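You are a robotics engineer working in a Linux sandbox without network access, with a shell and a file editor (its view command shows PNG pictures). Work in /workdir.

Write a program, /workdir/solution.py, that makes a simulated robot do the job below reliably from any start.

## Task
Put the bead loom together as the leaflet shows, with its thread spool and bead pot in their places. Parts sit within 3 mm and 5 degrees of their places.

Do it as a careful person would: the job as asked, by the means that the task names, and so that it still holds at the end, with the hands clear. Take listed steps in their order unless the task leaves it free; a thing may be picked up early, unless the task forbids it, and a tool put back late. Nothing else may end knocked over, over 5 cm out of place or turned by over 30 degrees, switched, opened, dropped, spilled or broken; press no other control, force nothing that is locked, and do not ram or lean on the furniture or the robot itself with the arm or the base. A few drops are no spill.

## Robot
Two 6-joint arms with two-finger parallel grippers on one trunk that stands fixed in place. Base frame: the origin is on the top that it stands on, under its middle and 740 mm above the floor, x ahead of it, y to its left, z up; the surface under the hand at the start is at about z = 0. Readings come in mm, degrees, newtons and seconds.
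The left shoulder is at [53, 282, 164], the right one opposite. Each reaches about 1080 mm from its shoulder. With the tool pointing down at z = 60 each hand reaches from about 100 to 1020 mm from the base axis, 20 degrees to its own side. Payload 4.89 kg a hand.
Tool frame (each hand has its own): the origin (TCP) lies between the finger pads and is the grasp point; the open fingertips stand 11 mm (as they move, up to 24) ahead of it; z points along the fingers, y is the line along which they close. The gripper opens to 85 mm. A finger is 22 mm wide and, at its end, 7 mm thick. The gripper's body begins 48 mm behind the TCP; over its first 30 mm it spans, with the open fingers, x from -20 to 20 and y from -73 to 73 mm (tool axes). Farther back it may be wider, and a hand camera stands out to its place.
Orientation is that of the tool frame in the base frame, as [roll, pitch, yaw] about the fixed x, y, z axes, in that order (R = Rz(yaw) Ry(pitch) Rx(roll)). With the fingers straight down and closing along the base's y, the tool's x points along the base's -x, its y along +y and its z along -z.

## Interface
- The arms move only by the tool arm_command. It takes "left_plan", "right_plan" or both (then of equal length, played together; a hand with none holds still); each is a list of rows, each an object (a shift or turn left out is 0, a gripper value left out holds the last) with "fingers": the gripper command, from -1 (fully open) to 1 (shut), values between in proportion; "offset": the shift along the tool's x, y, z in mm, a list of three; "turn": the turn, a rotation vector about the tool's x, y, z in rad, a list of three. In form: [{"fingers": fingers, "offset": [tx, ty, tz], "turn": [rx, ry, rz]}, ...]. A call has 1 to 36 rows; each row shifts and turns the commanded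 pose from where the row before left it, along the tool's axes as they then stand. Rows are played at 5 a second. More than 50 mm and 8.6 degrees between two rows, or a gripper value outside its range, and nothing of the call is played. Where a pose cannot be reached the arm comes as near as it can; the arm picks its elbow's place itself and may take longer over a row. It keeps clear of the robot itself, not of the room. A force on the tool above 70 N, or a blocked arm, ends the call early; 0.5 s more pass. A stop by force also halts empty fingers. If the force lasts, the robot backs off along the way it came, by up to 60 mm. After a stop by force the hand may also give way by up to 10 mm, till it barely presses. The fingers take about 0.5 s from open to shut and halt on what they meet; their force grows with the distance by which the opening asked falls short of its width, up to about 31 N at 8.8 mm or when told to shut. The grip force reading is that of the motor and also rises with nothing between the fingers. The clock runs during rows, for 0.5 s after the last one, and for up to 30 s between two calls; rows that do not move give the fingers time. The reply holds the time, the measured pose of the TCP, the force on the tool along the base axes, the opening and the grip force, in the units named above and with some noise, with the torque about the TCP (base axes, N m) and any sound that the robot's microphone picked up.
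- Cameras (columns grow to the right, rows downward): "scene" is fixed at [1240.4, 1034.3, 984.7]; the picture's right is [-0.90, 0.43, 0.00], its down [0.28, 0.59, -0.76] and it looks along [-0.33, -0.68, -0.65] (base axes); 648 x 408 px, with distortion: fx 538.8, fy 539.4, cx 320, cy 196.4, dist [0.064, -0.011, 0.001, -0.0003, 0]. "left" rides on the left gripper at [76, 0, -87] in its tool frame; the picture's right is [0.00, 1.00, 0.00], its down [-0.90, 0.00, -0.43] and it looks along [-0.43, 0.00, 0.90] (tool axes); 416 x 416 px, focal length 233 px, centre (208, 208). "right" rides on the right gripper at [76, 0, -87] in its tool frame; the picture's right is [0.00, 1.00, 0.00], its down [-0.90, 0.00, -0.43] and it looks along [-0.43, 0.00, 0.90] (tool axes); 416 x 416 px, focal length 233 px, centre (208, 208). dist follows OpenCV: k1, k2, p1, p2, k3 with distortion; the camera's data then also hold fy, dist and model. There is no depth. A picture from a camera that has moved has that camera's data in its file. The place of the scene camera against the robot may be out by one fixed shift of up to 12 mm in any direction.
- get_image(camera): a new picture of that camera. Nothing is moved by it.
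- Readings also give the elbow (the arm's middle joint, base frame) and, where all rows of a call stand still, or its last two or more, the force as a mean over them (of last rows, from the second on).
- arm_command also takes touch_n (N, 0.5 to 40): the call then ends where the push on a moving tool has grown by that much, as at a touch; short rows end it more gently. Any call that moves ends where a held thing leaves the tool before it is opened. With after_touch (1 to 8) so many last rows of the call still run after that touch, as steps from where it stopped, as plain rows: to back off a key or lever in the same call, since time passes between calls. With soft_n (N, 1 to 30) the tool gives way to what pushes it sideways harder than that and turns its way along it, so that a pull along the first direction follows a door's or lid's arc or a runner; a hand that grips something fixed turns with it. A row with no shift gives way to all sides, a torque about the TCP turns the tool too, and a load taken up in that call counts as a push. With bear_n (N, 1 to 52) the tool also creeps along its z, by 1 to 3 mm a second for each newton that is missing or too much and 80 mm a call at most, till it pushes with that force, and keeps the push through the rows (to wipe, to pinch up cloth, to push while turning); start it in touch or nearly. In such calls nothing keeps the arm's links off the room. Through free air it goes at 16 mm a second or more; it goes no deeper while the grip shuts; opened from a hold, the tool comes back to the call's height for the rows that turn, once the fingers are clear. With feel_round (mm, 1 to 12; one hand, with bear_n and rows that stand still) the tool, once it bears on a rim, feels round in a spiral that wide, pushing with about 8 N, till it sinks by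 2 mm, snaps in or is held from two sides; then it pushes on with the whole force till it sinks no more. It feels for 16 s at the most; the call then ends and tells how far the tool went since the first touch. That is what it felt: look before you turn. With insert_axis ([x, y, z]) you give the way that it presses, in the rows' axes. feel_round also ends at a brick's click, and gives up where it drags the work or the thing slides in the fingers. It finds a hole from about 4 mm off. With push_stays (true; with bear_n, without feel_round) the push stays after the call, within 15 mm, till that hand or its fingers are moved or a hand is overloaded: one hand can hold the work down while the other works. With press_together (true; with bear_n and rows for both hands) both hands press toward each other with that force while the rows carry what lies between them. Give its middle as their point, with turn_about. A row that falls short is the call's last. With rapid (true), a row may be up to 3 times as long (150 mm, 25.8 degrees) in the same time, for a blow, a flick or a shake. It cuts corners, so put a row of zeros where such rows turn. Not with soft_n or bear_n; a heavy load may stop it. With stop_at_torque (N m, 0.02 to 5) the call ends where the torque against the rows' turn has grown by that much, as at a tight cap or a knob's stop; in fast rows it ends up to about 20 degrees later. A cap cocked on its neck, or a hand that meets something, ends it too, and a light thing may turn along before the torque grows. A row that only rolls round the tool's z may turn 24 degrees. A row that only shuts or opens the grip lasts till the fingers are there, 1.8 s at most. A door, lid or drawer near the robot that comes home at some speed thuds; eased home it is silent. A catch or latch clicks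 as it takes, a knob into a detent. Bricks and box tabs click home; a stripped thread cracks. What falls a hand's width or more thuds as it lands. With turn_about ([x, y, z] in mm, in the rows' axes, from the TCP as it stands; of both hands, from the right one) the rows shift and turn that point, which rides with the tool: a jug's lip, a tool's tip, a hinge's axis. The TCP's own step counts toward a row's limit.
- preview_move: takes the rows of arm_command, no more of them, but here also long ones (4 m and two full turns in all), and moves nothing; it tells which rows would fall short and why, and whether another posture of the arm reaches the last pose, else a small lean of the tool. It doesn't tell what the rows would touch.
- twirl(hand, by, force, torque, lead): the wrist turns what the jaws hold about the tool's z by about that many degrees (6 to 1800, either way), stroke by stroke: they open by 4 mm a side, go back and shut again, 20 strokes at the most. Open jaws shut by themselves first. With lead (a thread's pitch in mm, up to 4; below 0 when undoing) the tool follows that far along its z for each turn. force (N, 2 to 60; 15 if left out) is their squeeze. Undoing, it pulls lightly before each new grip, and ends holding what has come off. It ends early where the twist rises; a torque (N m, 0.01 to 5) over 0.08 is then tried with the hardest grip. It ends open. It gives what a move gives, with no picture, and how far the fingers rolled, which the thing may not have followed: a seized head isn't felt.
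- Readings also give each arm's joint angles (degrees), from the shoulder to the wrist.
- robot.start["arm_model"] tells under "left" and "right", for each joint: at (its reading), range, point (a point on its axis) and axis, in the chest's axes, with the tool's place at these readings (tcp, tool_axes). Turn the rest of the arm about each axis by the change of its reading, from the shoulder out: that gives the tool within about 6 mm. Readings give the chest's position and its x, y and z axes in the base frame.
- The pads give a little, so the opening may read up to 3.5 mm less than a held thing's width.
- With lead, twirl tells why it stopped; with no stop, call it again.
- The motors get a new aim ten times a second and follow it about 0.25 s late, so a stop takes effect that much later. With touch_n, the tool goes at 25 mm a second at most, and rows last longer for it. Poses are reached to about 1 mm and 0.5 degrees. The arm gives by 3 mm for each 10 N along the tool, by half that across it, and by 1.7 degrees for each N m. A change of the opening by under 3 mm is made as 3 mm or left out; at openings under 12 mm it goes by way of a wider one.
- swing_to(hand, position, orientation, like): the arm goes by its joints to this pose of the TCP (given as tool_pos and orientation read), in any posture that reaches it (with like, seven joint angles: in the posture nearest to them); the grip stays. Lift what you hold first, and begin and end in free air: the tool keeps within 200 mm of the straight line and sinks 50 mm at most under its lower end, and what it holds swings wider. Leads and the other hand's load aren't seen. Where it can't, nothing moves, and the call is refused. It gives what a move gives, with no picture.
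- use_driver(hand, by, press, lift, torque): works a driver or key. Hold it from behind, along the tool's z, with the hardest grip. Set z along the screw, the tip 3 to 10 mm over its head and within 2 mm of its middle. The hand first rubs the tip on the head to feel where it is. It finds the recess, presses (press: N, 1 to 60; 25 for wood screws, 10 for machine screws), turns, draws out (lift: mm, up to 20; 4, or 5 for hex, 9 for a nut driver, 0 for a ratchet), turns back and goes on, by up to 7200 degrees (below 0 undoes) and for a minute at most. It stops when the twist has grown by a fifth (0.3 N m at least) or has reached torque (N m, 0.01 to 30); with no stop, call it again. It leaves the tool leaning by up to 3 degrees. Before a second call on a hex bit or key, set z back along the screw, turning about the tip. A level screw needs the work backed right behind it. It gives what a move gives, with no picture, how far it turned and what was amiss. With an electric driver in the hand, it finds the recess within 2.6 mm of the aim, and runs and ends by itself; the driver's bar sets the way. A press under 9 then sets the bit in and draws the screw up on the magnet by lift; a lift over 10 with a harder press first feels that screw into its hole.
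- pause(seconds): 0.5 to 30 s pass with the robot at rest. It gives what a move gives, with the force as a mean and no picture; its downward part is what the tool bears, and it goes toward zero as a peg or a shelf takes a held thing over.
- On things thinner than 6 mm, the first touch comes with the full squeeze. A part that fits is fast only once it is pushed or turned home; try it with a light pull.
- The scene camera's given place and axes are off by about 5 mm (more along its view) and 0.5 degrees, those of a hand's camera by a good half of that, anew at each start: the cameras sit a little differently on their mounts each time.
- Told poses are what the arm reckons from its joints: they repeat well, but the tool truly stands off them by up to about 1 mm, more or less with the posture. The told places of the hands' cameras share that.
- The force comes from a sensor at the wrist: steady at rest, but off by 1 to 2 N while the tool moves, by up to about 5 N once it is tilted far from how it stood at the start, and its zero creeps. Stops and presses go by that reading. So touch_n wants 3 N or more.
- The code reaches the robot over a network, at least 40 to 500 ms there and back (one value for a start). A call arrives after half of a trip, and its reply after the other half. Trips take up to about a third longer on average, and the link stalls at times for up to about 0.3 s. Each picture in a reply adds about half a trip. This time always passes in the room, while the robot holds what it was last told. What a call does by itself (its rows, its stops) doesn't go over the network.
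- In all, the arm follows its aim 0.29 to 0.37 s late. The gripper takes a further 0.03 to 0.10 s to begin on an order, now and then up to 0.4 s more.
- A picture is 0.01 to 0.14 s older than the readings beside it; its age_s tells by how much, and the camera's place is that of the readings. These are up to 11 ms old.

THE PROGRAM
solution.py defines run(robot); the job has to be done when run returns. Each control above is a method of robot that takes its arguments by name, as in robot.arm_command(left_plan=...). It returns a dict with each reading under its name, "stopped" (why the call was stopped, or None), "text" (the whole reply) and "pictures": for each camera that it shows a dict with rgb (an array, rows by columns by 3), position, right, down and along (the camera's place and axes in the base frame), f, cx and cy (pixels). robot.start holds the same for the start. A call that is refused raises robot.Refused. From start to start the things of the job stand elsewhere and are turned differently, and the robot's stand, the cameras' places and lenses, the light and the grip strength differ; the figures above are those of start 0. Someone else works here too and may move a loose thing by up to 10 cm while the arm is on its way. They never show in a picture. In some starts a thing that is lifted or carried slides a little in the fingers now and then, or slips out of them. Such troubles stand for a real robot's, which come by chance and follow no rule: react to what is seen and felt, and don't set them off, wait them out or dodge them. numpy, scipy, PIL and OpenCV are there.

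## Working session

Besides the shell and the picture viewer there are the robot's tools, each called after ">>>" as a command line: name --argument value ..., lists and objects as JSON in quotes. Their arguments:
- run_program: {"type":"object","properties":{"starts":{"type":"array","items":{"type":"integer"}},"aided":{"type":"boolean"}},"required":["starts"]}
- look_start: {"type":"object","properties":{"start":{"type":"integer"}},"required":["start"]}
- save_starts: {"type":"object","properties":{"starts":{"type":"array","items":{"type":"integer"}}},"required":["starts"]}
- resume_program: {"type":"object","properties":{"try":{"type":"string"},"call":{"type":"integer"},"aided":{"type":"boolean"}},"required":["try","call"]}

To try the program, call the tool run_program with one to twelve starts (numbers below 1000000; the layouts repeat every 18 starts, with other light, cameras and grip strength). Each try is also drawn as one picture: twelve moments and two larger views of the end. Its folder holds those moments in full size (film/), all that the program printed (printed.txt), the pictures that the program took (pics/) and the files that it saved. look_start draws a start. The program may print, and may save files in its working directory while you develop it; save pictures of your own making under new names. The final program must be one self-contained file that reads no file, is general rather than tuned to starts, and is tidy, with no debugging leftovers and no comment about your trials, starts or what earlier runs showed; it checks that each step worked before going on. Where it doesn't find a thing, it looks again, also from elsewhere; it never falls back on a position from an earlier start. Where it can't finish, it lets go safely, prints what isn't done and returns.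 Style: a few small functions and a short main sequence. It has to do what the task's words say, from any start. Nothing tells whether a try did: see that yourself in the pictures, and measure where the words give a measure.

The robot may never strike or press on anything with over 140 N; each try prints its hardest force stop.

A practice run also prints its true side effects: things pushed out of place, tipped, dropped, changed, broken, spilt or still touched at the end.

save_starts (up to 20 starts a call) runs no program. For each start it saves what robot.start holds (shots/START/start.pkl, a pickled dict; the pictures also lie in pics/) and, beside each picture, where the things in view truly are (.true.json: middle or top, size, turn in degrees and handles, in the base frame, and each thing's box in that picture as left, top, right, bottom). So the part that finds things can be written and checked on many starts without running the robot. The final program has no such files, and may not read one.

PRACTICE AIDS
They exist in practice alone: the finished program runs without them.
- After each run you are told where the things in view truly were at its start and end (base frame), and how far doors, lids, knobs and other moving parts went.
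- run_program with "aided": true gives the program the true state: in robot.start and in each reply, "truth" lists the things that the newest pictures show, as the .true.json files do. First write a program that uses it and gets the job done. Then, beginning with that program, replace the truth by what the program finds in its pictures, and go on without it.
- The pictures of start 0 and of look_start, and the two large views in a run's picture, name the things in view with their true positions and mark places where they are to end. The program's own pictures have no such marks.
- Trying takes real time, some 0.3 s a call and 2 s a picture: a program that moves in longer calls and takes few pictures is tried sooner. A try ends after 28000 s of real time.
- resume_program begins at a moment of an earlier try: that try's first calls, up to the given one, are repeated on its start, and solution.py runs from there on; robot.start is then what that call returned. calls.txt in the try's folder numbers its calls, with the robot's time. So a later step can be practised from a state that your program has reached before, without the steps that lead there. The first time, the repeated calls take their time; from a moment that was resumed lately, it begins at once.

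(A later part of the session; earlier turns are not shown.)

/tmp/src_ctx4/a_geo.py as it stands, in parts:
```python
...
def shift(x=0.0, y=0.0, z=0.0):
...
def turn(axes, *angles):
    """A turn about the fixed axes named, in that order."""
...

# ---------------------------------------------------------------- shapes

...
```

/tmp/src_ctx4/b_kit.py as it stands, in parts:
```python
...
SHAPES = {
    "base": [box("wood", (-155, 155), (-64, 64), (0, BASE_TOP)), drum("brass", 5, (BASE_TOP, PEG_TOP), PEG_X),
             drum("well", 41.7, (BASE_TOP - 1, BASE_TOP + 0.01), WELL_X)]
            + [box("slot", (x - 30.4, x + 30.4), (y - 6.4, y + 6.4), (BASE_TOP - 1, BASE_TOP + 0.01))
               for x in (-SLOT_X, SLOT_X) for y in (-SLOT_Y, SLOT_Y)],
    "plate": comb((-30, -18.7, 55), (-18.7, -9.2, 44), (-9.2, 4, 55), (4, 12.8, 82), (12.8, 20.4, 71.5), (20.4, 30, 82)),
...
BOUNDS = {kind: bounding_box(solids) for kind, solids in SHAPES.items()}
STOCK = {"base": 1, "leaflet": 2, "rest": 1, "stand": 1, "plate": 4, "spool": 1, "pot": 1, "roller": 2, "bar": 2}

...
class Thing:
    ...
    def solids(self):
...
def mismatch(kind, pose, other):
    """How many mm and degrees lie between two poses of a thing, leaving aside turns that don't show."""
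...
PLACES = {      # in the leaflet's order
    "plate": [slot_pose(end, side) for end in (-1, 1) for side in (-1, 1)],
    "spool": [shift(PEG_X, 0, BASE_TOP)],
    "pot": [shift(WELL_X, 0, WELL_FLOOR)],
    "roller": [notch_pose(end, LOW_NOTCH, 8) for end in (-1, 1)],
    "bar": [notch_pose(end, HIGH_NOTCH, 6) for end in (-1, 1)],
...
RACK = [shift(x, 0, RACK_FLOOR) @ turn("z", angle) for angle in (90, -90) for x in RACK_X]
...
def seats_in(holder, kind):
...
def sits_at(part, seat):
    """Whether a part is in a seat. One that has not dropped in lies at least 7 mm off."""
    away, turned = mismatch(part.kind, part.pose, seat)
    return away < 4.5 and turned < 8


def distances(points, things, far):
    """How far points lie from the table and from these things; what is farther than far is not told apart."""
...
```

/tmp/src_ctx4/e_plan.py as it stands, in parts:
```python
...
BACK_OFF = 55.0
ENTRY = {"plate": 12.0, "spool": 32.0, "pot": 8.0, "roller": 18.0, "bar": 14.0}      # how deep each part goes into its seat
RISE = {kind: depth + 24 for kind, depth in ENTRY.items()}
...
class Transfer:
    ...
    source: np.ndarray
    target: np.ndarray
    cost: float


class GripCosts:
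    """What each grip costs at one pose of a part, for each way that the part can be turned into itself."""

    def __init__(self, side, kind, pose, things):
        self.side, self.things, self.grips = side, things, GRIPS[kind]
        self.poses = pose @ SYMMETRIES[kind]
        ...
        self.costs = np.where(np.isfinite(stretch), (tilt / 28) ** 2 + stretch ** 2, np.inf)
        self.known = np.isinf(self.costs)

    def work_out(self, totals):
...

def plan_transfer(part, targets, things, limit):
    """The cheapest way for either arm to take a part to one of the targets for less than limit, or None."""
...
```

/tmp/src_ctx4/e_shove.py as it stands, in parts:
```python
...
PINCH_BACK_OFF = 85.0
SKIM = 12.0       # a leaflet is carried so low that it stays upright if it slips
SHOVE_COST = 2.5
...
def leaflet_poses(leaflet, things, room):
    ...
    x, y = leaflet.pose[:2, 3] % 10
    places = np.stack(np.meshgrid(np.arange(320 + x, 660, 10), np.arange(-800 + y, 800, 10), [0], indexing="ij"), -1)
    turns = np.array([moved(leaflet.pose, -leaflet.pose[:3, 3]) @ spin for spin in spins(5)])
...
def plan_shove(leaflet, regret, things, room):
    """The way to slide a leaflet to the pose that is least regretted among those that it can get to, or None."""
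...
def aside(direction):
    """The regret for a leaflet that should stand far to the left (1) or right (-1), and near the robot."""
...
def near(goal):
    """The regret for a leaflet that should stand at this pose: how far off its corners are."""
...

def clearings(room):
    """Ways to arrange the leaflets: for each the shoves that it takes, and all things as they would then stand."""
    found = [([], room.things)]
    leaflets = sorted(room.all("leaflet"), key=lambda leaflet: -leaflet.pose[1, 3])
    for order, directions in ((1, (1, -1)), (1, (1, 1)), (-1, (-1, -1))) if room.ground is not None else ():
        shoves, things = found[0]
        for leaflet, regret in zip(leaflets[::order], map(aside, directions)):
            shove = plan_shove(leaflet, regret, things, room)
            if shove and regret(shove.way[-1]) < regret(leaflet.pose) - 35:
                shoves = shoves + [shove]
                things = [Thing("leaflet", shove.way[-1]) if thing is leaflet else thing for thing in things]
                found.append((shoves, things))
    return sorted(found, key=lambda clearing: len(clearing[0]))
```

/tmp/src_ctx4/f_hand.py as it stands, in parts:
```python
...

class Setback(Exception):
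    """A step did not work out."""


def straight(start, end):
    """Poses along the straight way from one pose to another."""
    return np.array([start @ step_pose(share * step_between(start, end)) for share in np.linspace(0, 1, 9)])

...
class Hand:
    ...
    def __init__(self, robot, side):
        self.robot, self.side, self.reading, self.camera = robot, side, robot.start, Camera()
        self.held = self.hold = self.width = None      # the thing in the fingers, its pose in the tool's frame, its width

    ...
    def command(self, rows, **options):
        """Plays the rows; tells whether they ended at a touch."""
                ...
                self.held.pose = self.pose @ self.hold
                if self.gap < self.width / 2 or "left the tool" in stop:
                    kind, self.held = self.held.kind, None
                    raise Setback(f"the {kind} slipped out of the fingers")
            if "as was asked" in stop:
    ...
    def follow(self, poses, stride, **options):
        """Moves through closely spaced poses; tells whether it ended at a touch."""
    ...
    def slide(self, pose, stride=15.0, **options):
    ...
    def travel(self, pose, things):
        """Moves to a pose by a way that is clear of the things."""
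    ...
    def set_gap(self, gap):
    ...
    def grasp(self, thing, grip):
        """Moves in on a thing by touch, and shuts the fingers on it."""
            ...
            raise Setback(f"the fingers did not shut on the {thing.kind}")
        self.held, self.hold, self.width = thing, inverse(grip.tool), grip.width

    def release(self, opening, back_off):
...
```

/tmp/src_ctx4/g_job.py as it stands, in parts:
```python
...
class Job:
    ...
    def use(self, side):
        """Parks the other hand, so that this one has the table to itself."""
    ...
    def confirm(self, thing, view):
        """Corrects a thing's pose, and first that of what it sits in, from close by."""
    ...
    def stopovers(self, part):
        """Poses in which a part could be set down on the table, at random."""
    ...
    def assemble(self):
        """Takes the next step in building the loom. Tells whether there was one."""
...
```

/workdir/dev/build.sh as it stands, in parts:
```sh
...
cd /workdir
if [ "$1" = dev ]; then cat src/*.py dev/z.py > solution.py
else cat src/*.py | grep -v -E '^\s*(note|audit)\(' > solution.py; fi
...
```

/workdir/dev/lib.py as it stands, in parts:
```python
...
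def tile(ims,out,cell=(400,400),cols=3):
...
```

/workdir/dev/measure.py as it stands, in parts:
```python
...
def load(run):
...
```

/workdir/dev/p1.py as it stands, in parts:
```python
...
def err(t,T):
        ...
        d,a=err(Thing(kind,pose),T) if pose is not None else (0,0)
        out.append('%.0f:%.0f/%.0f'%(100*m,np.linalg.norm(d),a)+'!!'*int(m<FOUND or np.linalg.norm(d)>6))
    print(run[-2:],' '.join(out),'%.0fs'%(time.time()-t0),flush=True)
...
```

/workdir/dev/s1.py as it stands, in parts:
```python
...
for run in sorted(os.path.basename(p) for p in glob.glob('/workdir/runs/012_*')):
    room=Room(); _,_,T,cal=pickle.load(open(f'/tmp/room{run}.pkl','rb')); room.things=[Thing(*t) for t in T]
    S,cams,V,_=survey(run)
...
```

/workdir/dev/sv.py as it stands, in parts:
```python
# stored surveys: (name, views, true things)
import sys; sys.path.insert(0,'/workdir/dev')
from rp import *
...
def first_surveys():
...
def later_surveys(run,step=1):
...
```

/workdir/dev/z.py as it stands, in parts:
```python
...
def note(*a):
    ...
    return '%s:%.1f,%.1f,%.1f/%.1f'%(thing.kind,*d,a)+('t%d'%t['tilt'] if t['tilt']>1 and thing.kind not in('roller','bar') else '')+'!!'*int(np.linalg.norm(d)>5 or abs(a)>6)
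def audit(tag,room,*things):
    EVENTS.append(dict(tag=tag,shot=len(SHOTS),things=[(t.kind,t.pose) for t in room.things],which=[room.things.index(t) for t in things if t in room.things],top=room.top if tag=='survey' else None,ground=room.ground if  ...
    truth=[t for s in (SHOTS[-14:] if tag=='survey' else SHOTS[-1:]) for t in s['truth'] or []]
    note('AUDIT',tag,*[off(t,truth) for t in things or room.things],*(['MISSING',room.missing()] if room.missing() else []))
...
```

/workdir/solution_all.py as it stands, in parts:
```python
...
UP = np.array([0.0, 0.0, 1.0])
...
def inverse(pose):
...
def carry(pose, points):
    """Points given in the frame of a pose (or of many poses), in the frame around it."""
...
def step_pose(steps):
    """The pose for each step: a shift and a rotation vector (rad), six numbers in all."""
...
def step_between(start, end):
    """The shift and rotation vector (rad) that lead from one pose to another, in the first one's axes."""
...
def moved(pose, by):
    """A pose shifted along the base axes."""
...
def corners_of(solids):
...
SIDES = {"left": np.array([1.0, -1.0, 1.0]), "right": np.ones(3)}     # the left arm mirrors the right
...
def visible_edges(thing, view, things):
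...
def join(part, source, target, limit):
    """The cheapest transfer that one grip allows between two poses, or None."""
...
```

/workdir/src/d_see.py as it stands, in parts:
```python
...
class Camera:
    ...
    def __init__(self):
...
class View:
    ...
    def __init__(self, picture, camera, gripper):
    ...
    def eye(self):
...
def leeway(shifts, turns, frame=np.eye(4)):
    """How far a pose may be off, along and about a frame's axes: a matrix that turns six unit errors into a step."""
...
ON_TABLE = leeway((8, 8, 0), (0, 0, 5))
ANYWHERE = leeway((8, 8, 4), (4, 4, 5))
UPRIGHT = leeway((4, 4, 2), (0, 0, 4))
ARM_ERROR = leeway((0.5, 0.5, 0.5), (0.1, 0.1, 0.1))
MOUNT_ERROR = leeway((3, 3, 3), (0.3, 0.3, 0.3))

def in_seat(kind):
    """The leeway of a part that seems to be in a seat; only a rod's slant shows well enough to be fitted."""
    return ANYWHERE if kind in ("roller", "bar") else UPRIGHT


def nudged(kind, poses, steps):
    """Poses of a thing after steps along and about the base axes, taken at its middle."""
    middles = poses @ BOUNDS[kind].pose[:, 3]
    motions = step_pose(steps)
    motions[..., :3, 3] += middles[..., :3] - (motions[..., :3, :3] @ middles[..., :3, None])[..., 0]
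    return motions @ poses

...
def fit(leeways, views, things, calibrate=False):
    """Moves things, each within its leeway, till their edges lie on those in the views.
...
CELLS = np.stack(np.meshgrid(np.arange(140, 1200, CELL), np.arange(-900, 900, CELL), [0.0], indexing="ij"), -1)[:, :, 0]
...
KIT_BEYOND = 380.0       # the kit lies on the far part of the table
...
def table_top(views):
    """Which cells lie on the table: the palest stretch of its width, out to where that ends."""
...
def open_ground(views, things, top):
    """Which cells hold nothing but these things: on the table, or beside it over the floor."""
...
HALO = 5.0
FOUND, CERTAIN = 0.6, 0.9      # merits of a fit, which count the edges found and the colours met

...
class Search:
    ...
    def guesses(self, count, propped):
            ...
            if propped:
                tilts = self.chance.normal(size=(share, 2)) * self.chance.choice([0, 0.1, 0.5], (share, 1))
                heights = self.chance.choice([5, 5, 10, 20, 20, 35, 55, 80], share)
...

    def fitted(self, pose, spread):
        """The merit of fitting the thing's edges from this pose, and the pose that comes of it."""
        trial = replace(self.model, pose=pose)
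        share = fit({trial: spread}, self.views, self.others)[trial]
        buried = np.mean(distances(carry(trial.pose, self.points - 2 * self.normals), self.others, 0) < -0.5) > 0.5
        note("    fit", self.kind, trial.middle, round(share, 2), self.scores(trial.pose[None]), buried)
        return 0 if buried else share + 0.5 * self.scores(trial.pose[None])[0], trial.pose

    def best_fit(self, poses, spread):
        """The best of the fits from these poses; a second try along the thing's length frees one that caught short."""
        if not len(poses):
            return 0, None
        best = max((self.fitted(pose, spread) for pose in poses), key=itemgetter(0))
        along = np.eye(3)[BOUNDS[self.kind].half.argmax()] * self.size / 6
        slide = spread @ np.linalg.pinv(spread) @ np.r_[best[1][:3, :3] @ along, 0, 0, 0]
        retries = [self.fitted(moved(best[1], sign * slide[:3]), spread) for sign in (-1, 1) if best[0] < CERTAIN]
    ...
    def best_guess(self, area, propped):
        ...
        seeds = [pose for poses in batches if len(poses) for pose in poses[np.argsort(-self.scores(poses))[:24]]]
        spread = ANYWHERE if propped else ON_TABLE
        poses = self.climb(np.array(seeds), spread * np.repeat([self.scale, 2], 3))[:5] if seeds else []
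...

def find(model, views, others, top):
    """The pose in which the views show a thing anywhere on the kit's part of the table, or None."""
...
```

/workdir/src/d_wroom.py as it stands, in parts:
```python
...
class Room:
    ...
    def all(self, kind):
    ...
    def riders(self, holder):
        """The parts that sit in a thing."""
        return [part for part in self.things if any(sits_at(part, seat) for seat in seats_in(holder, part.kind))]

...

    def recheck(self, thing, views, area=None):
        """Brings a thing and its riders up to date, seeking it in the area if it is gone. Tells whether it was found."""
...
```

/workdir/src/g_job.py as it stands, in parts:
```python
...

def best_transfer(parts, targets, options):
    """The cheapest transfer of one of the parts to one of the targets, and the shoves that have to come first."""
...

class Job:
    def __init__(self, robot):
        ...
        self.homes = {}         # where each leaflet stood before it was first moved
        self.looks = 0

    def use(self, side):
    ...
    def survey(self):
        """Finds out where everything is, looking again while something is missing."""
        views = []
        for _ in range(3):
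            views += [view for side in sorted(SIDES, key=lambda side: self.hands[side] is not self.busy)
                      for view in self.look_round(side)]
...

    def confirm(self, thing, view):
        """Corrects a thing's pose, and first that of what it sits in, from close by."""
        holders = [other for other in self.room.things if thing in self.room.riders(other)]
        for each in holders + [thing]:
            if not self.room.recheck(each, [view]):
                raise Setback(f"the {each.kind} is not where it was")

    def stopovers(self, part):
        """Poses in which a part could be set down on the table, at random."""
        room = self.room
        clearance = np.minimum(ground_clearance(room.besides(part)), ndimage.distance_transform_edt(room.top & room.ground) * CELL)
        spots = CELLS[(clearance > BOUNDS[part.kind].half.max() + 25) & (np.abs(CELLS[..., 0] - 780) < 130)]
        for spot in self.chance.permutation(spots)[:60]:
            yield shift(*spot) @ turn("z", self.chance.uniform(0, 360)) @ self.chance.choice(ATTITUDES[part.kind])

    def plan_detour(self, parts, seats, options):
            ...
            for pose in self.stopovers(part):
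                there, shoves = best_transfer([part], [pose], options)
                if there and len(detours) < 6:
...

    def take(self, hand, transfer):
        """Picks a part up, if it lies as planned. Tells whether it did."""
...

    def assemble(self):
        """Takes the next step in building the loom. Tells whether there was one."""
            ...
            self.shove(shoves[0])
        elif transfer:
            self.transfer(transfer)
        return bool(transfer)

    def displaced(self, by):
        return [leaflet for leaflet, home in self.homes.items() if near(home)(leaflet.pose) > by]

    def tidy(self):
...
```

```bash
cd /workdir; python3 - <<'E'
p='src/d_see.py'; s=open(p).read()
a=s.index('def find(model')
s=s[:a]+'''def locate(model, views, others, spread):
    """The merit and pose of the best fit near where a thing is expected."""
    search = Search(model, views, others)
    merit, pose = search.fitted(model.pose, spread)
    if merit < CERTAIN:
        nearby = search.climb(np.tile(model.pose, (6, 1, 1)), spread)[:2]
        merit, pose = better_of(model.kind, (merit, pose), search.best_fit([model.pose] + nearby, spread))
    if SHAPES[model.kind][0].round:
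        pose = pose @ step_pose(-step_between(model.pose, pose) * np.r_[0, 0, 0, UP])
    note("  locate", model.kind, round(merit, 2), pose)
    return merit, pose


def find(model, views, others, top, best=(0, None)):
    """The merit and pose of the best fit anywhere on the kit's part of the table, given the best one so far."""
    kind, area = model.kind, top & (CELLS[..., 0] > KIT_BEYOND)
    search = Search(model, views, others, top if kind == "leaflet" else area)
    seats = [seat for other in others for seat in seats_in(other, kind) if search.scores(seat[None]) > 0.1]
    best = better_of(kind, best, search.best_fit(seats, in_seat(kind)))
    for propped in (False, True) if kind in PLACES else (False,):
        if best[0] < CERTAIN:
            best = better_of(kind, best, search.best_guess(area, propped))
    note("  find", model.kind, round(best[0], 2), best[1])
    return best


def better_of(kind, first, second):
    """Of two fits the first, which is the likelier one, unless the second is clearly better and truly another."""
    if first[0] < FOUND:
        return max(first, second, key=itemgetter(0))
    return second if second[0] > first[0] + 0.05 and max(mismatch(kind, first[1], second[1])) > 3 else first


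def locate_held(part, tool, view, others):
    """The pose of a part in the fingers, which may have sunk in them."""
    search, spread = Search(part, [view], others), leeway((0, 1.2, 0), (0.4, 0.8, 0.4), tool)
    merit, pose = search.fitted(part.pose, spread)
    best = max(merit, FOUND - 0.1) + 0.04, pose if merit > FOUND else part.pose
    for drop in range(3, 20, 2):
        merit, pose = search.fitted(moved(part.pose, -drop * UP), spread)
        best = max(best, (merit - 0.003 * drop, pose), key=itemgetter(0))
    note("  held", part.kind, round(best[0], 2), round(part.pose[2, 3] - best[1][2, 3], 1))
    return best[1]
'''
open(p,'w').write(s)

p='src/d_wroom.py'; s=open(p).read()
a=s.index('    def recheck(')
s=s[:a]+'''    def seat_of(self, part):
        """The thing that a part sits in and its seat there, or None twice."""
        return next(((holder, seat) for holder in self.things for seat in seats_in(holder, part.kind)
                     if sits_at(part, seat)), (None, None))

    def recheck(self, thing, views, anywhere=False):
        """Brings a thing and its riders up to date, seeking it anywhere if asked to. Tells whether it was found."""
        group = [thing] + self.riders(thing)
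        model = replace(thing, parts=[Thing(part.kind, inverse(thing.pose) @ part.pose) for part in group[1:]])
        others = self.besides(*group)
        flat = thing.kind not in PLACES or abs(corners_of(thing.solids())[:, 2].min()) < 0.3
        spread = in_seat(thing.kind) if self.seat_of(thing)[0] else ON_TABLE if flat else ANYWHERE
        merit, pose = locate(model, views, others, spread)
        if anywhere and merit < (CERTAIN if thing.kind in PLACES else FOUND):
            merit, pose = find(model, views, others, self.top, (merit, pose))
        if merit < FOUND:
            return False
        motion = pose @ inverse(thing.pose)
        for member in group:
            member.pose = motion @ member.pose
        self.settle(thing)
        return True

    def settle(self, part):
        """Takes a part that is about in a seat to be exactly in it."""
        holder, seat = self.seat_of(part)
        if holder:
            part.pose = seat

    def discover(self, kind, views):
        """Adds a thing of this kind, and with the stand its plates. Tells whether there was one."""
        loads = [[Thing("plate", place) for place in RACK[:4]]] if kind == "stand" and not self.all("plate") else []
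        for parts in loads + [[]]:
            merit, pose = find(Thing(kind, np.eye(4), parts), views, self.things, self.top)
            if merit > FOUND:
                self.things += [Thing(kind, pose)] + [Thing(part.kind, pose @ part.pose) for part in parts]
                self.settle(self.things[-1])
                return True
        return False

    def take_stock(self, views):
        """Checks all that is known against views of the whole table, and finds what is missing."""
        if self.top is None:
            self.top = table_top(views)
        for kind, count in STOCK.items():
            for thing in self.all(kind):
                if not self.recheck(thing, views, anywhere=True) and kind in PLACES:
                    self.things.remove(thing)
            while len(self.all(kind)) < count and self.discover(kind, views):
                pass
            if kind == "base" and self.ground is None:
                fit({base: ON_TABLE for base in self.all(kind)}, views, self.things, calibrate=True)
        if self.ground is None and len(self.all("leaflet")) == STOCK["leaflet"]:
            fit({thing: ON_TABLE for thing in self.things if thing.kind in ("base", "rest", "leaflet")},
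                views, self.things, calibrate=True)
            self.ground = open_ground(views, self.things, self.top)
        self.in_doubt = False
'''
open(p,'w').write(s)

p='src/b_kit.py'; s=open(p).read()
s=s.replace("return away < 4.5 and turned < 8","return away < 4.5 and turned < 6")
open(p,'w').write(s)
E
cat > dev/t1.py <<'E'
# survey benchmark: first surveys from scratch, later ones from the belief of the time
import sys; sys.path.insert(0,'/workdir/dev')
from sv import *
M=[]; lib.note=lambda *a: M.append(a) if a[0] in('  find','  locate') else None
def report(name,room,T,t0):
    out=[];last=None
    for t in room.things:
        if t.kind!=last: out.append('|'+t.kind[:3]); last=t.kind
        c=[x for x in T if x.kind==t.kind]
        if not c: out.append('?'); continue
        d,a=p1.err(t,T); m=[x for x in M if x[1]==t.kind and x[3] is not None]; m=min(m[::-1],key=lambda x:np.linalg.norm(Thing(t.kind,x[3]).middle-t.middle)//6)[2] if m else 0
        out.append('%.0f:%.0f/%.0f'%(100*m,np.linalg.norm(d),a)+'s'*bool(room.seat_of(t)[0])+'!!'*int(np.linalg.norm(d)>6 or a>8))
    print(name,' '.join(out),room.missing() or '','%.0fs'%(time.time()-t0),flush=True)
def fixz(T,raw):
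    for t,r in zip(T,raw):
        if t.kind in('pot','spool'): t.pose[2,3]=r['centre'][2]-r['size'][2]/2
    return T
if sys.argv[1]=='first':
    ims=[]
    for k,(run,V,T) in enumerate(first_surveys()):
        if len(sys.argv)>2 and not eval(sys.argv[2]): continue
        t0=time.time(); M.clear(); room=Room(); room.take_stock(V); report(run[-2:],room,T,t0)
        pickle.dump((room.top,room.ground,[(t.kind,t.pose) for t in room.things]),open(f'/tmp/room{run}.pkl','wb'))
else:
    for run in sys.argv[2:]:
        for i,V,(T,raw),B in later_surveys(run,int(sys.argv[1])):
            t0=time.time(); M.clear(); room=Room(); room.things=B; room.top=table_top(V); room.ground=room.top; room.take_stock(V); report('%s/%d'%(run[-2:],i),room,fixz(T,raw),t0)
E
export OMP_NUM_THREADS=1; time (python3 dev/t1.py first > /tmp/o1 & python3 dev/t1.py 4 013_start66 013_start67 > /tmp/o2; wait); cat /tmp/o1 /tmp/o2
```

```text
41 |bas 107:0/0 |lea 94:1/0 82:0/0 |res 97:2/0 |sta 110:0/0 |pla 110:0/0s 111:0/0s 108:1/0s 108:0/0s |spo 104:0/0 |pot 103:2/0 |rol 100:2/0 94:3/0 |bar 85:3/0 77:2/1  48s
42 |bas 106:1/0 |lea 94:1/0 99:3/1 |res 95:0/0 |sta 107:2/1 |pla 110:2/1s 109:2/1s 103:2/1s 106:2/1s |spo 111:2/0 |pot 102:0/0 |rol 96:2/0 90:1/0 |bar 85:0/0 80:1/0  52s
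58 |bas 106:1/0 |lea 90:1/0 86:2/0 |res 94:2/0 |sta 106:1/0 |pla 110:1/0s 110:1/0s 112:1/0s 113:0/0s |spo 118:2/0 |pot 92:2/0 |rol 97:1/0 95:1/0 |bar 92:2/1 77:2/0  53s
61 |bas 100:1/0 |lea 93:0/0 97:3/1 |res 85:1/0 |sta 108:2/0 |pla 95:2/0s 100:2/0s 98:2/0s 113:2/0s |spo 114:2/0 |pot 94:2/0 |rol 104:2/0 100:1/0 |bar 97:7/1!! 92:2/0  49s
62 |bas 109:1/0 |lea 100:2/0 86:0/0 |res 99:1/0 |sta 110:1/0 |pla 116:1/0s 110:1/0s 111:1/0s 111:1/0s |spo 115:1/0 |pot 108:1/0 |rol 93:2/0 93:1/0 |bar 90:1/0 ['bar'] 51s
63 |bas 107:1/0 |lea 98:1/0 92:1/0 |res 96:1/0 |sta 110:1/0 |pla 104:0/0s 112:1/0s 111:0/0s 105:1/0s |spo 115:1/0 |pot 102:4/8 |rol 94:1/0 96:1/4 |bar 89:0/1 90:0/1  50s
64 |bas 101:0/0 |lea 97:0/0 99:2/0 |res 85:0/0 |sta 110:1/0 |pla 100:1/0s 109:1/0s 105:1/0s 120:1/0s |spo 111:1/0 |pot 90:1/0 |rol 97:12/1!! 91:1/0 |bar 93:1/1 83:10/4!!  45s
65 |bas 99:1/0 |lea 77:1/0 79:2/0 |res 96:1/0 |sta 113:2/0 |pla 86:2/0s 88:8/1!! 106:2/0s 117:2/0s |spo 119:2/0 |pot 102:0/0 |rol 102:2/0 98:1/0 |bar 104:1/0 92:6/0!!  50s
66 |bas 106:1/0 |lea 99:2/0 93:0/0 |res 104:0/0 |sta 111:1/0 |pla 106:1/0s 105:1/0s 110:0/0s 108:1/0s |spo 118:1/0 |pot 94:1/13!! |rol 99:1/0 88:1/1 |bar 86:1/0 84:0/1  54s
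67 |bas 108:2/0 |lea 93:3/0 84:1/0 |res 104:0/0 |sta 107:1/0 |pla 103:2/0s 97:2/0s 101:2/0s 105:2/0s |spo 115:3/0 |pot 97:2/0 |rol 97:1/1 78:7/1!! |bar 91:1/0 89:2/0  55s
66/38 |bas 105:1/0 |lea 58:50/2!! 98:2/0 |res 105:0/0 |sta 117:1/0 |pla 103:1/0s 105:1/0s 113:1/0s 109:1/1s |spo 118:1/0s |pot 94:6/11!! |rol 99:1/1 97:2/0s |bar 88:1/0 86:2/0  29s
66/63 |bas 96:1/0 |lea 67:2/180!! 97:2/0 |res 99:1/0 |sta 116:1/0 |pla 106:1/0s 105:1/0s 104:1/0s 100:1/0s |spo 116:1/0s |pot 94:3/9!! |rol 78:1/0s 92:2/0s |bar 90:2/0s 89:1/1s  26s
66/67 |bas 93:1/0 |lea 71:1/180!! 96:2/0 |res 107:1/0 |sta 115:0/0 |pla 93:1/0s 106:1/0s 103:1/0s 97:0/0s |spo 110:1/0s |pot 98:1/13!! |rol 80:1/0s 87:1/0s |bar 91:1/0s 85:1/1s  29s
66/71 |bas 89:1/0 |lea 68:1/180!! 95:2/0 |res 103:1/0 |sta 116:1/0 |pla 91:1/0s 102:1/0s 106:1/0s 88:0/0s |spo 108:1/0s |pot 92:1/13!! |rol 77:1/0s 87:1/0s |bar 90:1/0s 84:1/1s  50s
66/81 |bas 92:1/0 |lea 65:1/180!! 91:2/0 |res 104:0/0 |sta 116:1/0 |pla 87:1/0s 97:1/0s 109:1/0s 98:0/0s |spo 110:1/0s |pot 92:1/12!! |rol 88:1/0s 85:1/0s |bar 81:1/0s 86:2/0s  54s
66/85 |bas 90:0/0 |lea 63:1/180!! 95:2/0 |res 106:1/0 |sta 116:1/0 |pla 88:1/0s 102:1/0s 106:1/0s 93:0/0s |spo 108:0/0s |pot 91:1/13!! |rol 87:1/0s 88:1/0s |bar 87:1/0s 93:1/0s  41s
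67/1 |bas 111:3/0 |lea 92:3/0 |res 100:2/0 |sta 106:1/1 |pla 112:2/1s 99:2/1s 101:1/1s 109:1/1s |spo 113:2/0 |pot 109:3/8!! |rol 79:2/1 98:1/1 |bar 87:1/0 |lea 95:1/0 |bar 87:1/0  35s
67/26 |bas 107:2/0 |lea 91:4/0 |res 102:1/0 |sta 113:2/1 |pla 110:2/0s 113:2/0s 118:1/0s 112:1/1s |spo 117:2/0s |pot 97:2/0 |rol 80:3/1 97:2/0 |bar 90:1/0 84:2/0 |lea 87:3/0  29s
67/68 |bas 99:2/0 |lea 73:7/3!! |res 106:2/0 |sta 107:2/0 |pla 98:2/0s 98:2/0s 105:3/0s 106:3/0s |spo 117:2/0s |pot 95:3/12!! |rol 99:2/0s 104:2/0s |bar 83:2/0s 86:2/0s |lea 80:1/0  21s
67/72 |bas 100:1/0 |lea 69:7/3!! |res 106:2/0 |sta 106:3/0 |pla 98:2/0s 102:2/0s 105:2/0s 108:2/0s |spo 118:2/0s |pot 91:4/13!! |rol 95:1/0s 100:2/0s |bar 87:2/0s 86:2/0s |lea 64:4/1  18s
67/76 |bas 100:2/0 |lea 71:7/3!! |res 102:2/0 |sta 106:2/0 |pla 98:1/0s 100:1/0s 106:2/0s 106:2/0s |spo 117:2/0s |pot 94:3/11!! |rol 96:1/0s 102:2/0s |bar 84:2/0s 82:2/0s |lea 83:1/1  21s
67/85 |bas 97:2/0 |lea 67:7/3!! |res 108:2/0 |sta 111:1/0 |pla 100:2/0s 104:1/0s 104:3/0s 101:3/0s |spo 114:2/0s |pot 92:4/11!! |rol 87:1/0s 102:2/0s |bar 86:2/0s 78:2/0s |lea 85:1/1  22s
67/90 |bas 100:2/0 |lea 68:4/3 |res 101:2/0 |sta 109:2/0 |pla 103:2/0s 102:2/0s 109:2/0s 106:2/0s |spo 117:2/0s |pot 95:5/13!! |rol 98:1/0s 102:2/0s |bar 86:2/0s 84:2/0s |lea 82:1/0  20s
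67/98 |bas 99:1/0 |lea 61:7/3!! |res 105:2/0 |sta 102:2/0 |pla 105:2/0s 101:2/0s 108:2/0s 101:2/0s |spo 118:2/0s |pot 95:4/12!! |rol 99:2/0s 104:2/0s |bar 82:2/0s 84:2/0s |lea 77:1/0  18s
67/103 |bas 98:1/0 |lea 67:6/3 |res 105:2/0 |sta 111:2/0 |pla 98:1/0s 108:1/0s 110:2/0s 96:2/0s |spo 116:1/0s |pot 93:1/12!! |rol 97:1/0s 101:1/0s |bar 81:1/0s 84:1/0s |lea 72:1/0  21s
real	8m38.543s
user	15m20.732s
sys	0m22.666s
```

```bash
cd /workdir; export OMP_NUM_THREADS=1; cat > /tmp/t.py <<'E'
import sys; sys.path.insert(0,'dev')
from sv import *
M=[]; lib.note=lambda *a: M.append(a)
want=sys.argv[1].split(','); ims=[]
for run,V,T in first_surveys():
    if run[-2:] not in want: continue
    top,ground,th=pickle.load(open(f'/tmp/room{run}.pkl','rb')); th=[Thing(*t) for t in th]
    fit({t:ON_TABLE for t in th if t.kind in('base','rest','leaflet')},V,th,True)
    for t in T:
        if t.kind not in('roller','bar','pot','plate'): continue
        c=min([x for x in th if x.kind==t.kind],key=lambda x:np.linalg.norm(x.middle-t.middle)); d,a=p1.err(c,[t])
        if np.linalg.norm(d)>5.5 or a>7:
            O=[x for x in th if x is not c or np.linalg.norm(d)>30]; se=Search(t,V,O)
            m,p=se.fitted(t.pose,ANYWHERE)
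            print(run,t.kind,'true',t.middle,'err',d,round(a),'merit found %.2f, from truth %.2f'%(se.fitted(c.pose,ANYWHERE*0)[0],m),Thing(t.kind,p).middle-t.middle,[len(e.points) for v in V for e in [visible_edges(t,v,O)] if e])
E
(python3 /tmp/t.py 61,62,64 & python3 /tmp/t.py 63,65,66,67; wait)
```

```text
012_start61 bar true [930. 124.  12.] err [ 2.5  0.3 -6. ] 1 merit found 0.98, from truth 0.97 [-0.4 -1.3 -0.4] [12, 63, 70, 74, 60, 60, 53]
012_start62 bar true [871. 481.   6.] err [-158.7 -106.2    0. ] 35 merit found 0.00, from truth 0.76 [ 0.2  0.4 -0.5] [84, 6]
012_start64 roller true [943. 179.  22.] err [  5.7   2.1 -10.5] 1 merit found 0.93, from truth 1.02 [-0.2 -0.1  0.1] [20, 73, 87, 79, 82, 78]
012_start64 bar true [885. 288.  10.] err [ 1.2  1.7 -9.5] 4 merit found 0.82, from truth 0.80 [ 0.9  0.4 -3.6] [25, 72, 83, 66, 23]
012_start63 pot true [970.  -24.   17.5] err [ 2.5 -0.6 -3.1] 8 merit found 1.03, from truth 1.00 [ 0.9 -0.3 -1.6] [29, 30, 13, 31]
012_start65 plate true [ 942. -435.   46.] err [-3.1 -0.7  7.4] 1 merit found 0.89, from truth 0.92 [-1.2 -1.2  2.4] [8, 34]
012_start65 bar true [858. 211.  12.] err [ 0.9 -0.8 -6. ] 0 merit found 0.91, from truth 0.88 [-0.1 -1.1 -2.1] [25, 69, 75, 56, 30, 63]
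013_start66 pot true [743.  323.   17.5] err [ 0.5 -0.2  0.5] 13 merit found 0.93, from truth 0.86 [-0.6  0.6  0.1] [24, 24, 30, 25]
013_start67 roller true [950. 395.  17.] err [ 3.4 -0.6 -5.5] 1 merit found 0.82, from truth 0.80 [ 1.8 -1.1  0.2] [69, 88, 91, 17, 28, 13, 68]
```

```bash
cd /workdir; python3 - <<'E'
p='src/d_see.py'; s=open(p).read()
s=s.replace('''ANYWHERE = leeway((8, 8, 4), (4, 4, 5))
UPRIGHT = leeway((4, 4, 2), (0, 0, 4))
''','')
a=s.index('def in_seat'); b=s.index('def nudged')
s=s[:a]+'''def in_seat(kind):
    """The leeway of a part that seems to be in a seat, where only a rod can be slanted."""
    return leeway((4, 4, 2), (4, 4, 4) if kind in RODS else (0, 0, 4))


def propped_up(kind):
    """The leeway of a part that lies on something. The pot's slant hardly shows, as its jar is clear."""
    return leeway((8, 8, 4), (0, 0, 5) if kind == "pot" else (4, 4, 5))


'''+s[b:]
s=s.replace("spread = ANYWHERE if propped else ON_TABLE","spread = propped_up(self.kind) if propped else ON_TABLE")
s=s.replace("self.chance.choice([0, 0.1, 0.5], (share, 1))","self.chance.choice([0, 0.1, 0.5], (share, 1)) * (self.kind != \"pot\")")
a=s.index('    def fitted(self'); b=s.index('    def best_fit(')
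s=s[:a]+'''    def fitted(self, pose, spread):
        """The merit of fitting the thing's edges from this pose, and the pose that comes of it."""
        trial = replace(self.model, pose=pose)
        share = fit({trial: spread}, self.views, self.others)[trial]
        note("    fit", self.kind, trial.middle, round(share, 2), self.scores(trial.pose[None]))
        return share + 0.5 * self.scores(trial.pose[None])[0], trial.pose

    def judged(self, pose, spread):
        """The same, with more merit for a pose in a free seat and less for one that sinks into other things."""
        merit, pose = self.fitted(pose, spread)
        sunk = np.mean(distances(carry(pose, self.points - 2 * self.normals), self.others, 0) < -0.5)
        seated = sunk < 0.5 and seat_of(Thing(self.kind, pose), self.others)[0]
        return merit + (0.1 if seated else -1.5 * sunk), pose

'''+s[b:]
a=s.index('    def best_fit('); b=s.index('def locate_held')
s=s[:a]+s[a:b].replace('self.fitted(','self.judged(').replace('search.fitted(','search.judged(')+s[b:]
s=s.replace('''    return second if second[0] > first[0] + 0.05 and max(mismatch(kind, first[1], second[1])) > 3 else first''','''    if second[0] < first[0] + 0.05:
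        return first
    away, turned = mismatch(kind, first[1], second[1])
    return second if away > 3 or turned > 10 else first''')
s=s.replace("FOUND, CERTAIN = 0.6, 0.9 ","FOUND, LIKELY, CERTAIN = 0.6, 0.75, 0.9 ")
open(p,'w').write(s)

p='src/b_kit.py'; s=open(p).read()
s=s.replace('''def distances(points''','''def seat_of(part, things):
    """The thing that a part sits in and its seat there, or None twice."""
    seats = ((holder, seat) for holder in things for seat in seats_in(holder, part.kind))
    return next(((holder, seat) for holder, seat in seats if sits_at(part, seat)), (None, None))


def distances(points''')
s=s.replace('STOCK = {','RODS = ("roller", "bar")\nSTOCK = {')
open(p,'w').write(s)

p='src/d_wroom.py'; s=open(p).read()
a=s.index('    def seat_of('); b=s.index('    def recheck(')
s=s[:a]+s[b:]
s=s.replace("self.seat_of(thing)[0] else ON_TABLE if flat else ANYWHERE","seat_of(thing, others)[0] else ON_TABLE if flat else propped_up(thing.kind)")
s=s.replace("self.seat_of(part)","seat_of(part, self.things)").replace("(CERTAIN if thing.kind in PLACES else FOUND)","(CERTAIN if thing.kind in PLACES else LIKELY)")
s=s.replace("return [part for part in self.things if any(sits_at(part, seat) for seat in seats_in(holder, part.kind))]","return [part for part in self.things if seat_of(part, [holder])[0]]")
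open(p,'w').write(s)
E
sed -i 's/room.seat_of(t)/seat_of(t,room.things)/' dev/t1.py
cat > /tmp/t.py <<'E'
import sys; sys.path.insert(0,'dev')
from sv import *
lib.note=lambda *a:None
for run,V,T in first_surveys():
    if run[-2:] not in('41','58','64','65','66','67'): continue
    b=[t for t in T if t.kind=='base']; fit({b[0]:ON_TABLE},V,T,True)
    print(run,*['%s %s'%(k,['%.0f'%(100*locate(Thing(k,s),V,T,in_seat(k))[0]) for s in seats_in(b[0],k)[:2]]) for k in PLACES],flush=True)
E
export OMP_NUM_THREADS=1; time (python3 dev/t1.py first "run[-2:] in '61 62 63 64 65'" > /tmp/o1 & (python3 dev/t1.py first "run[2]=='3'"; python3 /tmp/t.py) > /tmp/o2; wait); cat /tmp/o1 /tmp/o2
```

```text
61 |bas 100:1/0 |lea 93:0/0 97:3/1 |res 85:1/0 |sta 108:2/0 |pla 105:2/0s 110:2/0s 108:2/0s 123:2/0s |spo 114:2/0 |pot 94:2/0 |rol 104:2/0 100:1/0 |bar 92:7/1!! 92:2/0  45s
62 |bas 109:1/0 |lea 100:2/0 86:0/0 |res 99:1/0 |sta 110:1/0 |pla 126:1/0s 120:1/0s 121:1/0s 121:1/0s |spo 115:1/0 |pot 108:1/0 |rol 93:2/0 93:1/0 |bar 90:1/0 ['bar'] 49s
63 |bas 107:1/0 |lea 98:1/0 92:1/0 |res 96:1/0 |sta 110:1/0 |pla 114:0/0s 122:1/0s 121:0/0s 115:1/0s |spo 115:1/0 |pot 87:1/0 |rol 91:1/0 94:2/4 |bar 91:0/1 90:0/1  49s
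64 |bas 101:0/0 |lea 97:0/0 99:3/0 |res 85:0/0 |sta 110:1/0 |pla 110:1/0s 119:1/0s 115:1/0s 130:1/0s |spo 111:1/0 |pot 90:1/0 |rol 92:1/0 87:1/0 |bar 92:1/1 81:3/5  48s
65 |bas 99:1/0 |lea 77:1/0 79:2/0 |res 96:1/0 |sta 113:2/0 |pla 89:2/0s 93:2/0s 116:2/0s 127:2/0s |spo 119:2/0 |pot 103:0/0 |rol 101:2/0 98:1/0 |bar 103:1/0 89:2/1  49s
66 |bas 106:1/0 |lea 99:2/0 93:0/0 |res 104:0/0 |sta 111:1/0 |pla 116:1/0s 115:1/0s 120:0/0s 118:1/0s |spo 118:1/0 |pot 88:1/0 |rol 99:1/0 87:1/1 |bar 86:1/0 82:0/1  59s
67 |bas 108:2/0 |lea 93:3/0 84:1/0 |res 104:0/0 |sta 107:1/0 |pla 113:2/0s 107:2/0s 111:2/0s 115:2/0s |spo 115:3/0 |pot 97:2/0 |rol 97:1/1 80:3/2 |bar 90:1/0 90:2/0  57s
012_start41 plate ['4', '29'] spool ['8'] pot ['13'] roller ['27', '14'] bar ['19', '-10']
012_start58 plate ['34', '2'] spool ['11'] pot ['30'] roller ['27', '31'] bar ['-11', '-5']
012_start64 plate ['16', '29'] spool ['19'] pot ['30'] roller ['28', '-5'] bar ['22', '-11']
012_start65 plate ['11', '60'] spool ['18'] pot ['32'] roller ['35', '36'] bar ['-6', '22']
013_start66 plate ['23', '29'] spool ['21'] pot ['25'] roller ['31', '-5'] bar ['-0', '-1']
013_start67 plate ['4', '15'] spool ['9'] pot ['-6'] roller ['-6', '3'] bar ['-5', '23']
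real	4m10.323s
user	6m53.183s
sys	0m12.158s
```

```bash
cd /workdir; python3 - <<'E'
p='src/d_see.py'; s=open(p).read()
s=s.replace("return merit + (0.1 if seated else -1.5 * sunk), pose","return merit + (0.1 if seated else -sunk * (4 if self.kind in RODS else 0.8)), pose")
open(p,'w').write(s)

p='src/e_plan.py'; s=open(p).read()
s=s.replace('''    target: np.ndarray
    cost: float


class GripCosts''','''    target: np.ndarray
    cost: float

    @property
    def tools(self):
        return [self.source @ self.grip.tool, self.target @ self.grip.tool]


class GripCosts''')
s=s.replace('''    def __init__(self, side, kind, pose, things):
''','''    def __init__(self, side, kind, pose, things, failed):
''')
s=s.replace('''        self.known = np.isinf(self.costs)
''','''        for tool in (tool for transfer in failed if transfer.side == side for tool in transfer.tools):
            self.costs += 2 * np.exp(-(((tools - tool) / [0.4, 0.4, 0.4, 30]) ** 2).sum((2, 3)))
        self.known = np.isinf(self.costs)
''')
a=s.index('def plan_transfer')
s=s[:a]+'''def plan_transfer(part, targets, things, failed, limit):
    """The cheapest way for either arm to take a part to one of the targets for less than limit, or None.

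    Ways that are like the failed ones cost more.
    """
    others = [thing for thing in things if thing is not part]
    best = None
    for side in SIDES:
        source = GripCosts(side, part.kind, part.pose, others, failed)
        for pose in targets if source.costs.min() < limit else ():
            target = GripCosts(side, part.kind, pose, others, failed)
            best = join(part, source, target, best.cost if best else limit) or best
    return best
'''
open(p,'w').write(s)

p='src/e_shove.py'; s=open(p).read()
s=s.replace("np.arange(320 + x, 660, 10)","np.arange(390 + x, 660, 10)")
a=s.index('def clearings')
s=s[:a]+'''def clearings(room):
    """Ways to arrange the leaflets: for each the shoves that it takes, and all things as they would then stand."""
    def shoved(clearing, leaflet, direction):
        shoves, things = clearing
        shove, regret = plan_shove(leaflet, aside(direction), things, room), aside(direction)
        if shove and regret(shove.way[-1]) < regret(leaflet.pose) - 35:
            return shoves + [shove], [Thing("leaflet", shove.way[-1]) if thing is leaflet else thing for thing in things]
        return clearing

    found = [([], room.things)]
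    if room.ground is not None:
        right, left = sorted(room.all("leaflet"), key=lambda leaflet: leaflet.pose[1, 3])
        found += [shoved(found[0], left, 1), shoved(found[0], right, -1)]
        found += [shoved(found[1], right, direction) for direction in (-1, 1)]
    return list({id(clearing): clearing for clearing in found}.values())
'''
open(p,'w').write(s)

p='src/a_geo.py'; s=open(p).read()
s=s.replace('''# ---------------------------------------------------------------- shapes''','''def grounded(pose):
    """A pose stood upright on the table."""
    return shift(*pose[:2, 3]) @ turn("z", np.degrees(np.arctan2(pose[1, 0], pose[0, 0])))


# ---------------------------------------------------------------- shapes''')
open(p,'w').write(s)

p='src/f_hand.py'; s=open(p).read()
s=s.replace('''class Setback(Exception):
    """A step did not work out."""
''','''class Setback(Exception):
    """A step did not work out."""


class Surprise(Setback):
    """A step was sound, but a thing slipped or was not where it had been."""
''')
s=s.replace("self.held = self.hold = self.width = None      # the thing in the fingers, its pose in the tool's frame, its width","self.held = self.grip = self.hold = None      # the thing in the fingers, how it was taken, its pose in the tool's frame")
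s=s.replace("self.gap < self.width / 2","self.gap < self.grip.width / 2").replace('raise Setback(f"the {kind} slipped','raise Surprise(f"the {kind} slipped')
s=s.replace("self.held, self.hold, self.width = thing, inverse(grip.tool), grip.width","self.held, self.grip, self.hold = thing, grip, inverse(grip.tool)")
open(p,'w').write(s)

p='src/g_job.py'; s=open(p).read()
a=s.index('def best_transfer'); b=s.index('class Job:')
s=s[:a]+s[b:]
s=s.replace('''        self.looks = 0
''','''        self.failed = []        # transfers that did not work out
        self.looks = 0
''')
s=s.replace('''        views = []
        for _ in range(3):
            views += [view for side''','''        views = [self.busy.view()] if self.busy else []
        for _ in range(3):
            views += [view for side''')
a=s.index('    def confirm('); b=s.index('    def stopovers(')
s=s[:a]+'''    def confirm(self, thing, view):
        """Corrects a thing's pose from close by."""
        if not self.room.recheck(thing, [view]):
            raise Surprise(f"the {thing.kind} is not where it should be")

    def best_transfer(self, parts, targets, options):
        """The cheapest transfer of one of the parts to one of the targets, and the shoves that have to come first."""
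        best, limit = (None, []), 30.0
        for (shoves, things), part in product(options, parts):
            transfer = plan_transfer(part, targets, things, self.failed, limit - SHOVE_COST * len(shoves))
            if transfer:
                best, limit = (transfer, shoves), transfer.cost + SHOVE_COST * len(shoves)
        return best

'''+s[b:]
s=s.replace("= best_transfer(","= self.best_transfer(")
a=s.index('    def take('); b=s.index('    def assemble(')
s=s[:a]+'''    def inspect(self, part, view):
        """Corrects the pose of a part, and first that of what it sits in."""
        holder = seat_of(part, self.room.things)[0]
        for thing in [holder, part] if holder else [part]:
            self.confirm(thing, view)

    def take(self, hand, transfer):
        """Takes hold of a part, if it lies as planned. Tells whether it did."""
        part, grip = transfer.part, transfer.grip
        planned, symmetry = part.pose, inverse(part.pose) @ transfer.source
        hand.set_gap(grip.opening)
        hand.travel(transfer.source @ grip.tool @ shift(0, 0, -BACK_OFF), self.room.things)
        self.inspect(part, hand.view())
        audit("before grip", self.room, part)
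        if max(mismatch(part.kind, part.pose, planned)) > 7 or seat_of(part, self.room.all("base"))[0]:
            return False
        part.pose = part.pose @ symmetry
        hand.grasp(part, grip)
        return True

    def aim(self, hand, holder):
        """Looks at how the held part lies in the fingers, and at the thing that it is to go into."""
        part, view = hand.held, hand.view()
        part.pose = hand.pose @ inverse(hand.grip.tool)
        part.pose = locate_held(part, hand.pose, view, self.room.besides(part))
        hand.hold = inverse(hand.pose) @ part.pose
        if holder:
            self.confirm(holder, view)
        audit("aiming", self.room, part, *[holder] * bool(holder))

    def put_down(self, hand, target):
        """Lowers the held part onto a target by touch, feeling for the seat if it is one, and lets go of it there."""
        part, entry = hand.held, ENTRY[hand.held.kind]
        holder = seat_of(Thing(part.kind, target), self.room.things)[0]
        frame = holder or Thing(part.kind, target)
        place = inverse(frame.pose) @ target

        def tool_at(height):
            return moved(frame.pose @ place, height * UP) @ inverse(hand.hold)

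        def height():
            return part.pose[2, 3] - target[2, 3]

        hand.travel(tool_at(RISE[part.kind]), self.room.things)
        for attempt in range(3):
            for stop in (RISE[part.kind], entry + 5):
                hand.slide(tool_at(stop), 5, touch_n=4)
                self.aim(hand, holder)
            hand.slide(tool_at(height()), 3)
            touched = hand.slide(tool_at(-20), 2, touch_n=4)
            if holder and touched and height() > 3:
                hand.command([{}, {}], bear_n=10, feel_round=4 + 2 * attempt, insert_axis=(-hand.pose[2, :3]).tolist())
            note("height", round(height(), 1))
            if not holder or height() < entry / 2:
                part.pose = frame.pose @ place
                return hand.release(hand.grip.opening, BACK_OFF)
            hand.slide(moved(hand.pose, (entry + 8 - height()) * UP), 5)
        raise Setback(f"the {part.kind} does not go in")

    def transfer(self, transfer):
        """Moves a part to its target and checks it there; a part that does not get there is put back."""
        hand, part = self.use(transfer.side), transfer.part
        if not self.take(hand, transfer):
            return
        source = part.pose
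        try:
            hand.slide(moved(hand.pose, RISE[part.kind] * UP), 6)
            self.put_down(hand, transfer.target)
        except Setback:
            if hand.held:
                hand.slide(moved(hand.pose, 20 * UP), 5)
                self.put_down(hand, source)
            part.pose = source
            raise
        self.inspect(part, hand.view())
        audit("released", self.room, part)

    def shove(self, shove):
        """Pinches a leaflet by its top edge and slides it along its way."""
        hand, leaflet, grip = self.use(shove.side), shove.leaflet, shove.grip
        hand.set_gap(grip.opening)
        hand.travel(leaflet.pose @ grip.tool @ shift(0, 0, -PINCH_BACK_OFF), self.room.things)
        self.homes.setdefault(leaflet, leaflet.pose)
        audit("before pinch", self.room, leaflet, shot=hand)
        hand.grasp(leaflet, grip)
        way = moved(shove.way, SKIM * UP) @ grip.tool
        try:
            hand.slide(moved(hand.pose, SKIM * UP), 4)
            hand.follow(np.vstack([[hand.pose], way[3:]]), 20)
            hand.slide(moved(way[-1], -(SKIM + 4) * UP), 3, touch_n=5)
        finally:
            leaflet.pose = grounded(leaflet.pose)
        if near(shove.way[-1])(leaflet.pose) > 25:
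            raise Setback("the leaflet did not get to its place")
        leaflet.pose = shove.way[-1]
        hand.release(grip.opening, PINCH_BACK_OFF)
        audit("shoved", self.room, leaflet, shot=hand)

'''+s[b:]
s=s.replace('''        elif transfer:
            self.transfer(transfer)
''','''        elif transfer:
            try:
                self.transfer(transfer)
            except Setback as setback:
                self.failed += [] if isinstance(setback, Surprise) else [transfer]
                raise
''')
open(p,'w').write(s)

p='dev/z.py'; s=open(p).read()
s=s.replace("def audit(tag,room,*things):\n","def audit(tag,room,*things,shot=None):\n    if shot: shot.view()\n")
s=s.replace("SHOTS[-14:]","SHOTS[-13:]")
open(p,'w').write(s)
E
sed -n '/def stopovers/,/def inspect/p;/def assemble/,$p' src/g_job.py
```

```text
    def stopovers(self, part):
        """Poses in which a part could be set down on the table, at random."""
        room = self.room
        clearance = np.minimum(ground_clearance(room.besides(part)), ndimage.distance_transform_edt(room.top & room.ground) * CELL)
        spots = CELLS[(clearance > BOUNDS[part.kind].half.max() + 25) & (np.abs(CELLS[..., 0] - 780) < 130)]
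        for spot in self.chance.permutation(spots)[:60]:
            yield shift(*spot) @ turn("z", self.chance.uniform(0, 360)) @ self.chance.choice(ATTITUDES[part.kind])

    def plan_detour(self, parts, seats, options):
        """A transfer that sets a part down where it can be taken with another grip, and the shoves before it."""
        detours = []
        for part in parts:
            for pose in self.stopovers(part):
                there, shoves = self.best_transfer([part], [pose], options)
                if there and len(detours) < 6:
                    stand_in = Thing(part.kind, pose)
                    later = [(each, [thing for thing in things if thing is not part]) for each, things in options]
                    onward = self.best_transfer([stand_in], seats, later)[0]
                    detours += [(there.cost + SHOVE_COST * len(shoves) + onward.cost, there, shoves)] if onward else []
        return min(detours, key=itemgetter(0))[1:] if detours else (None, [])

    def inspect(self, part, view):
    def assemble(self):
        """Takes the next step in building the loom. Tells whether there was one."""
        parts, seats = self.room.open_work()
        if not parts:
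            return False
        options = clearings(self.room)
        transfer, shoves = self.best_transfer(parts, seats, options)
        if not transfer:
            transfer, shoves = self.plan_detour(parts, seats, options)
        note("==== PLAN", parts[0].kind, transfer and (transfer.side, round(transfer.cost, 1), transfer.source[:3, 3], transfer.target[:3, 3], (transfer.source @ transfer.grip.tool)[:3, 2], (transfer.target @ transfer.grip.tool)[:3, 2]), [(s.side, s.way[-1][:2, 3]) for s in shoves])
        if shoves:
            self.shove(shoves[0])
        elif transfer:
            try:
                self.transfer(transfer)
            except Setback as setback:
                self.failed += [] if isinstance(setback, Surprise) else [transfer]
                raise
        return bool(transfer)

    def displaced(self, by):
        return [leaflet for leaflet, home in self.homes.items() if near(home)(leaflet.pose) > by]

    def tidy(self):
        """Slides a leaflet back to where it stood, the one moved last if it can. Tells whether there was one."""
        shoves = [plan_shove(leaflet, near(self.homes[leaflet]), self.room.things, self.room) for leaflet in self.displaced(28)[::-1]]
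        shoves = [shove for shove in shoves if shove and near(shove.way[0])(shove.way[-1]) > 12]
        if shoves:
            self.shove(min(shoves, key=lambda shove: near(self.homes[shove.leaflet])(shove.way[-1]) > 25))
        return bool(shoves)

    def let_go(self):
        """Gets the busy hand free: sets down what it still holds, opens and backs away."""
        hand = self.busy
        if hand and hand.held:
            with suppress(Setback):
                hand.slide(moved(hand.pose, -corners_of(hand.held.solids())[:, 2].min() * UP - 5 * UP), 4, touch_n=4)
        if hand:
            with suppress(Setback):
                hand.release(hand.gap + 12, BACK_OFF)

    def persist(self, step, tries):
        """Repeats a step while there is one to take, taking stock anew after each setback."""
        for _ in range(tries):
            try:
                if self.room.in_doubt:
                    self.survey()
                if not step():
                    return
            except Setback as setback:
                print(f"Setback: {setback}.")
                note("SETBACK", setback)
                self.let_go()
                self.room.in_doubt = True

    def undone(self):
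        """What the last look showed to be left to do."""
        room = self.room
        seated = [part.kind for base in room.all("base") for part in room.riders(base)]
        return ([f"{len(places) - seated.count(kind)} x {kind} not in place" for kind, places in PLACES.items()
                 if seated.count(kind) < len(places)] + ["a leaflet is not back in its place"] * bool(self.displaced(45)))


def run(robot):
    job = Job(robot)
    for _ in range(3):
        job.persist(job.assemble, 40)
        job.persist(job.tidy, 10)
        job.room.in_doubt = True
        job.persist(job.park, 3)
        if not job.undone():
            print("The loom is put together.")
            return
    print("Not done:", "; ".join(job.undone()))
```

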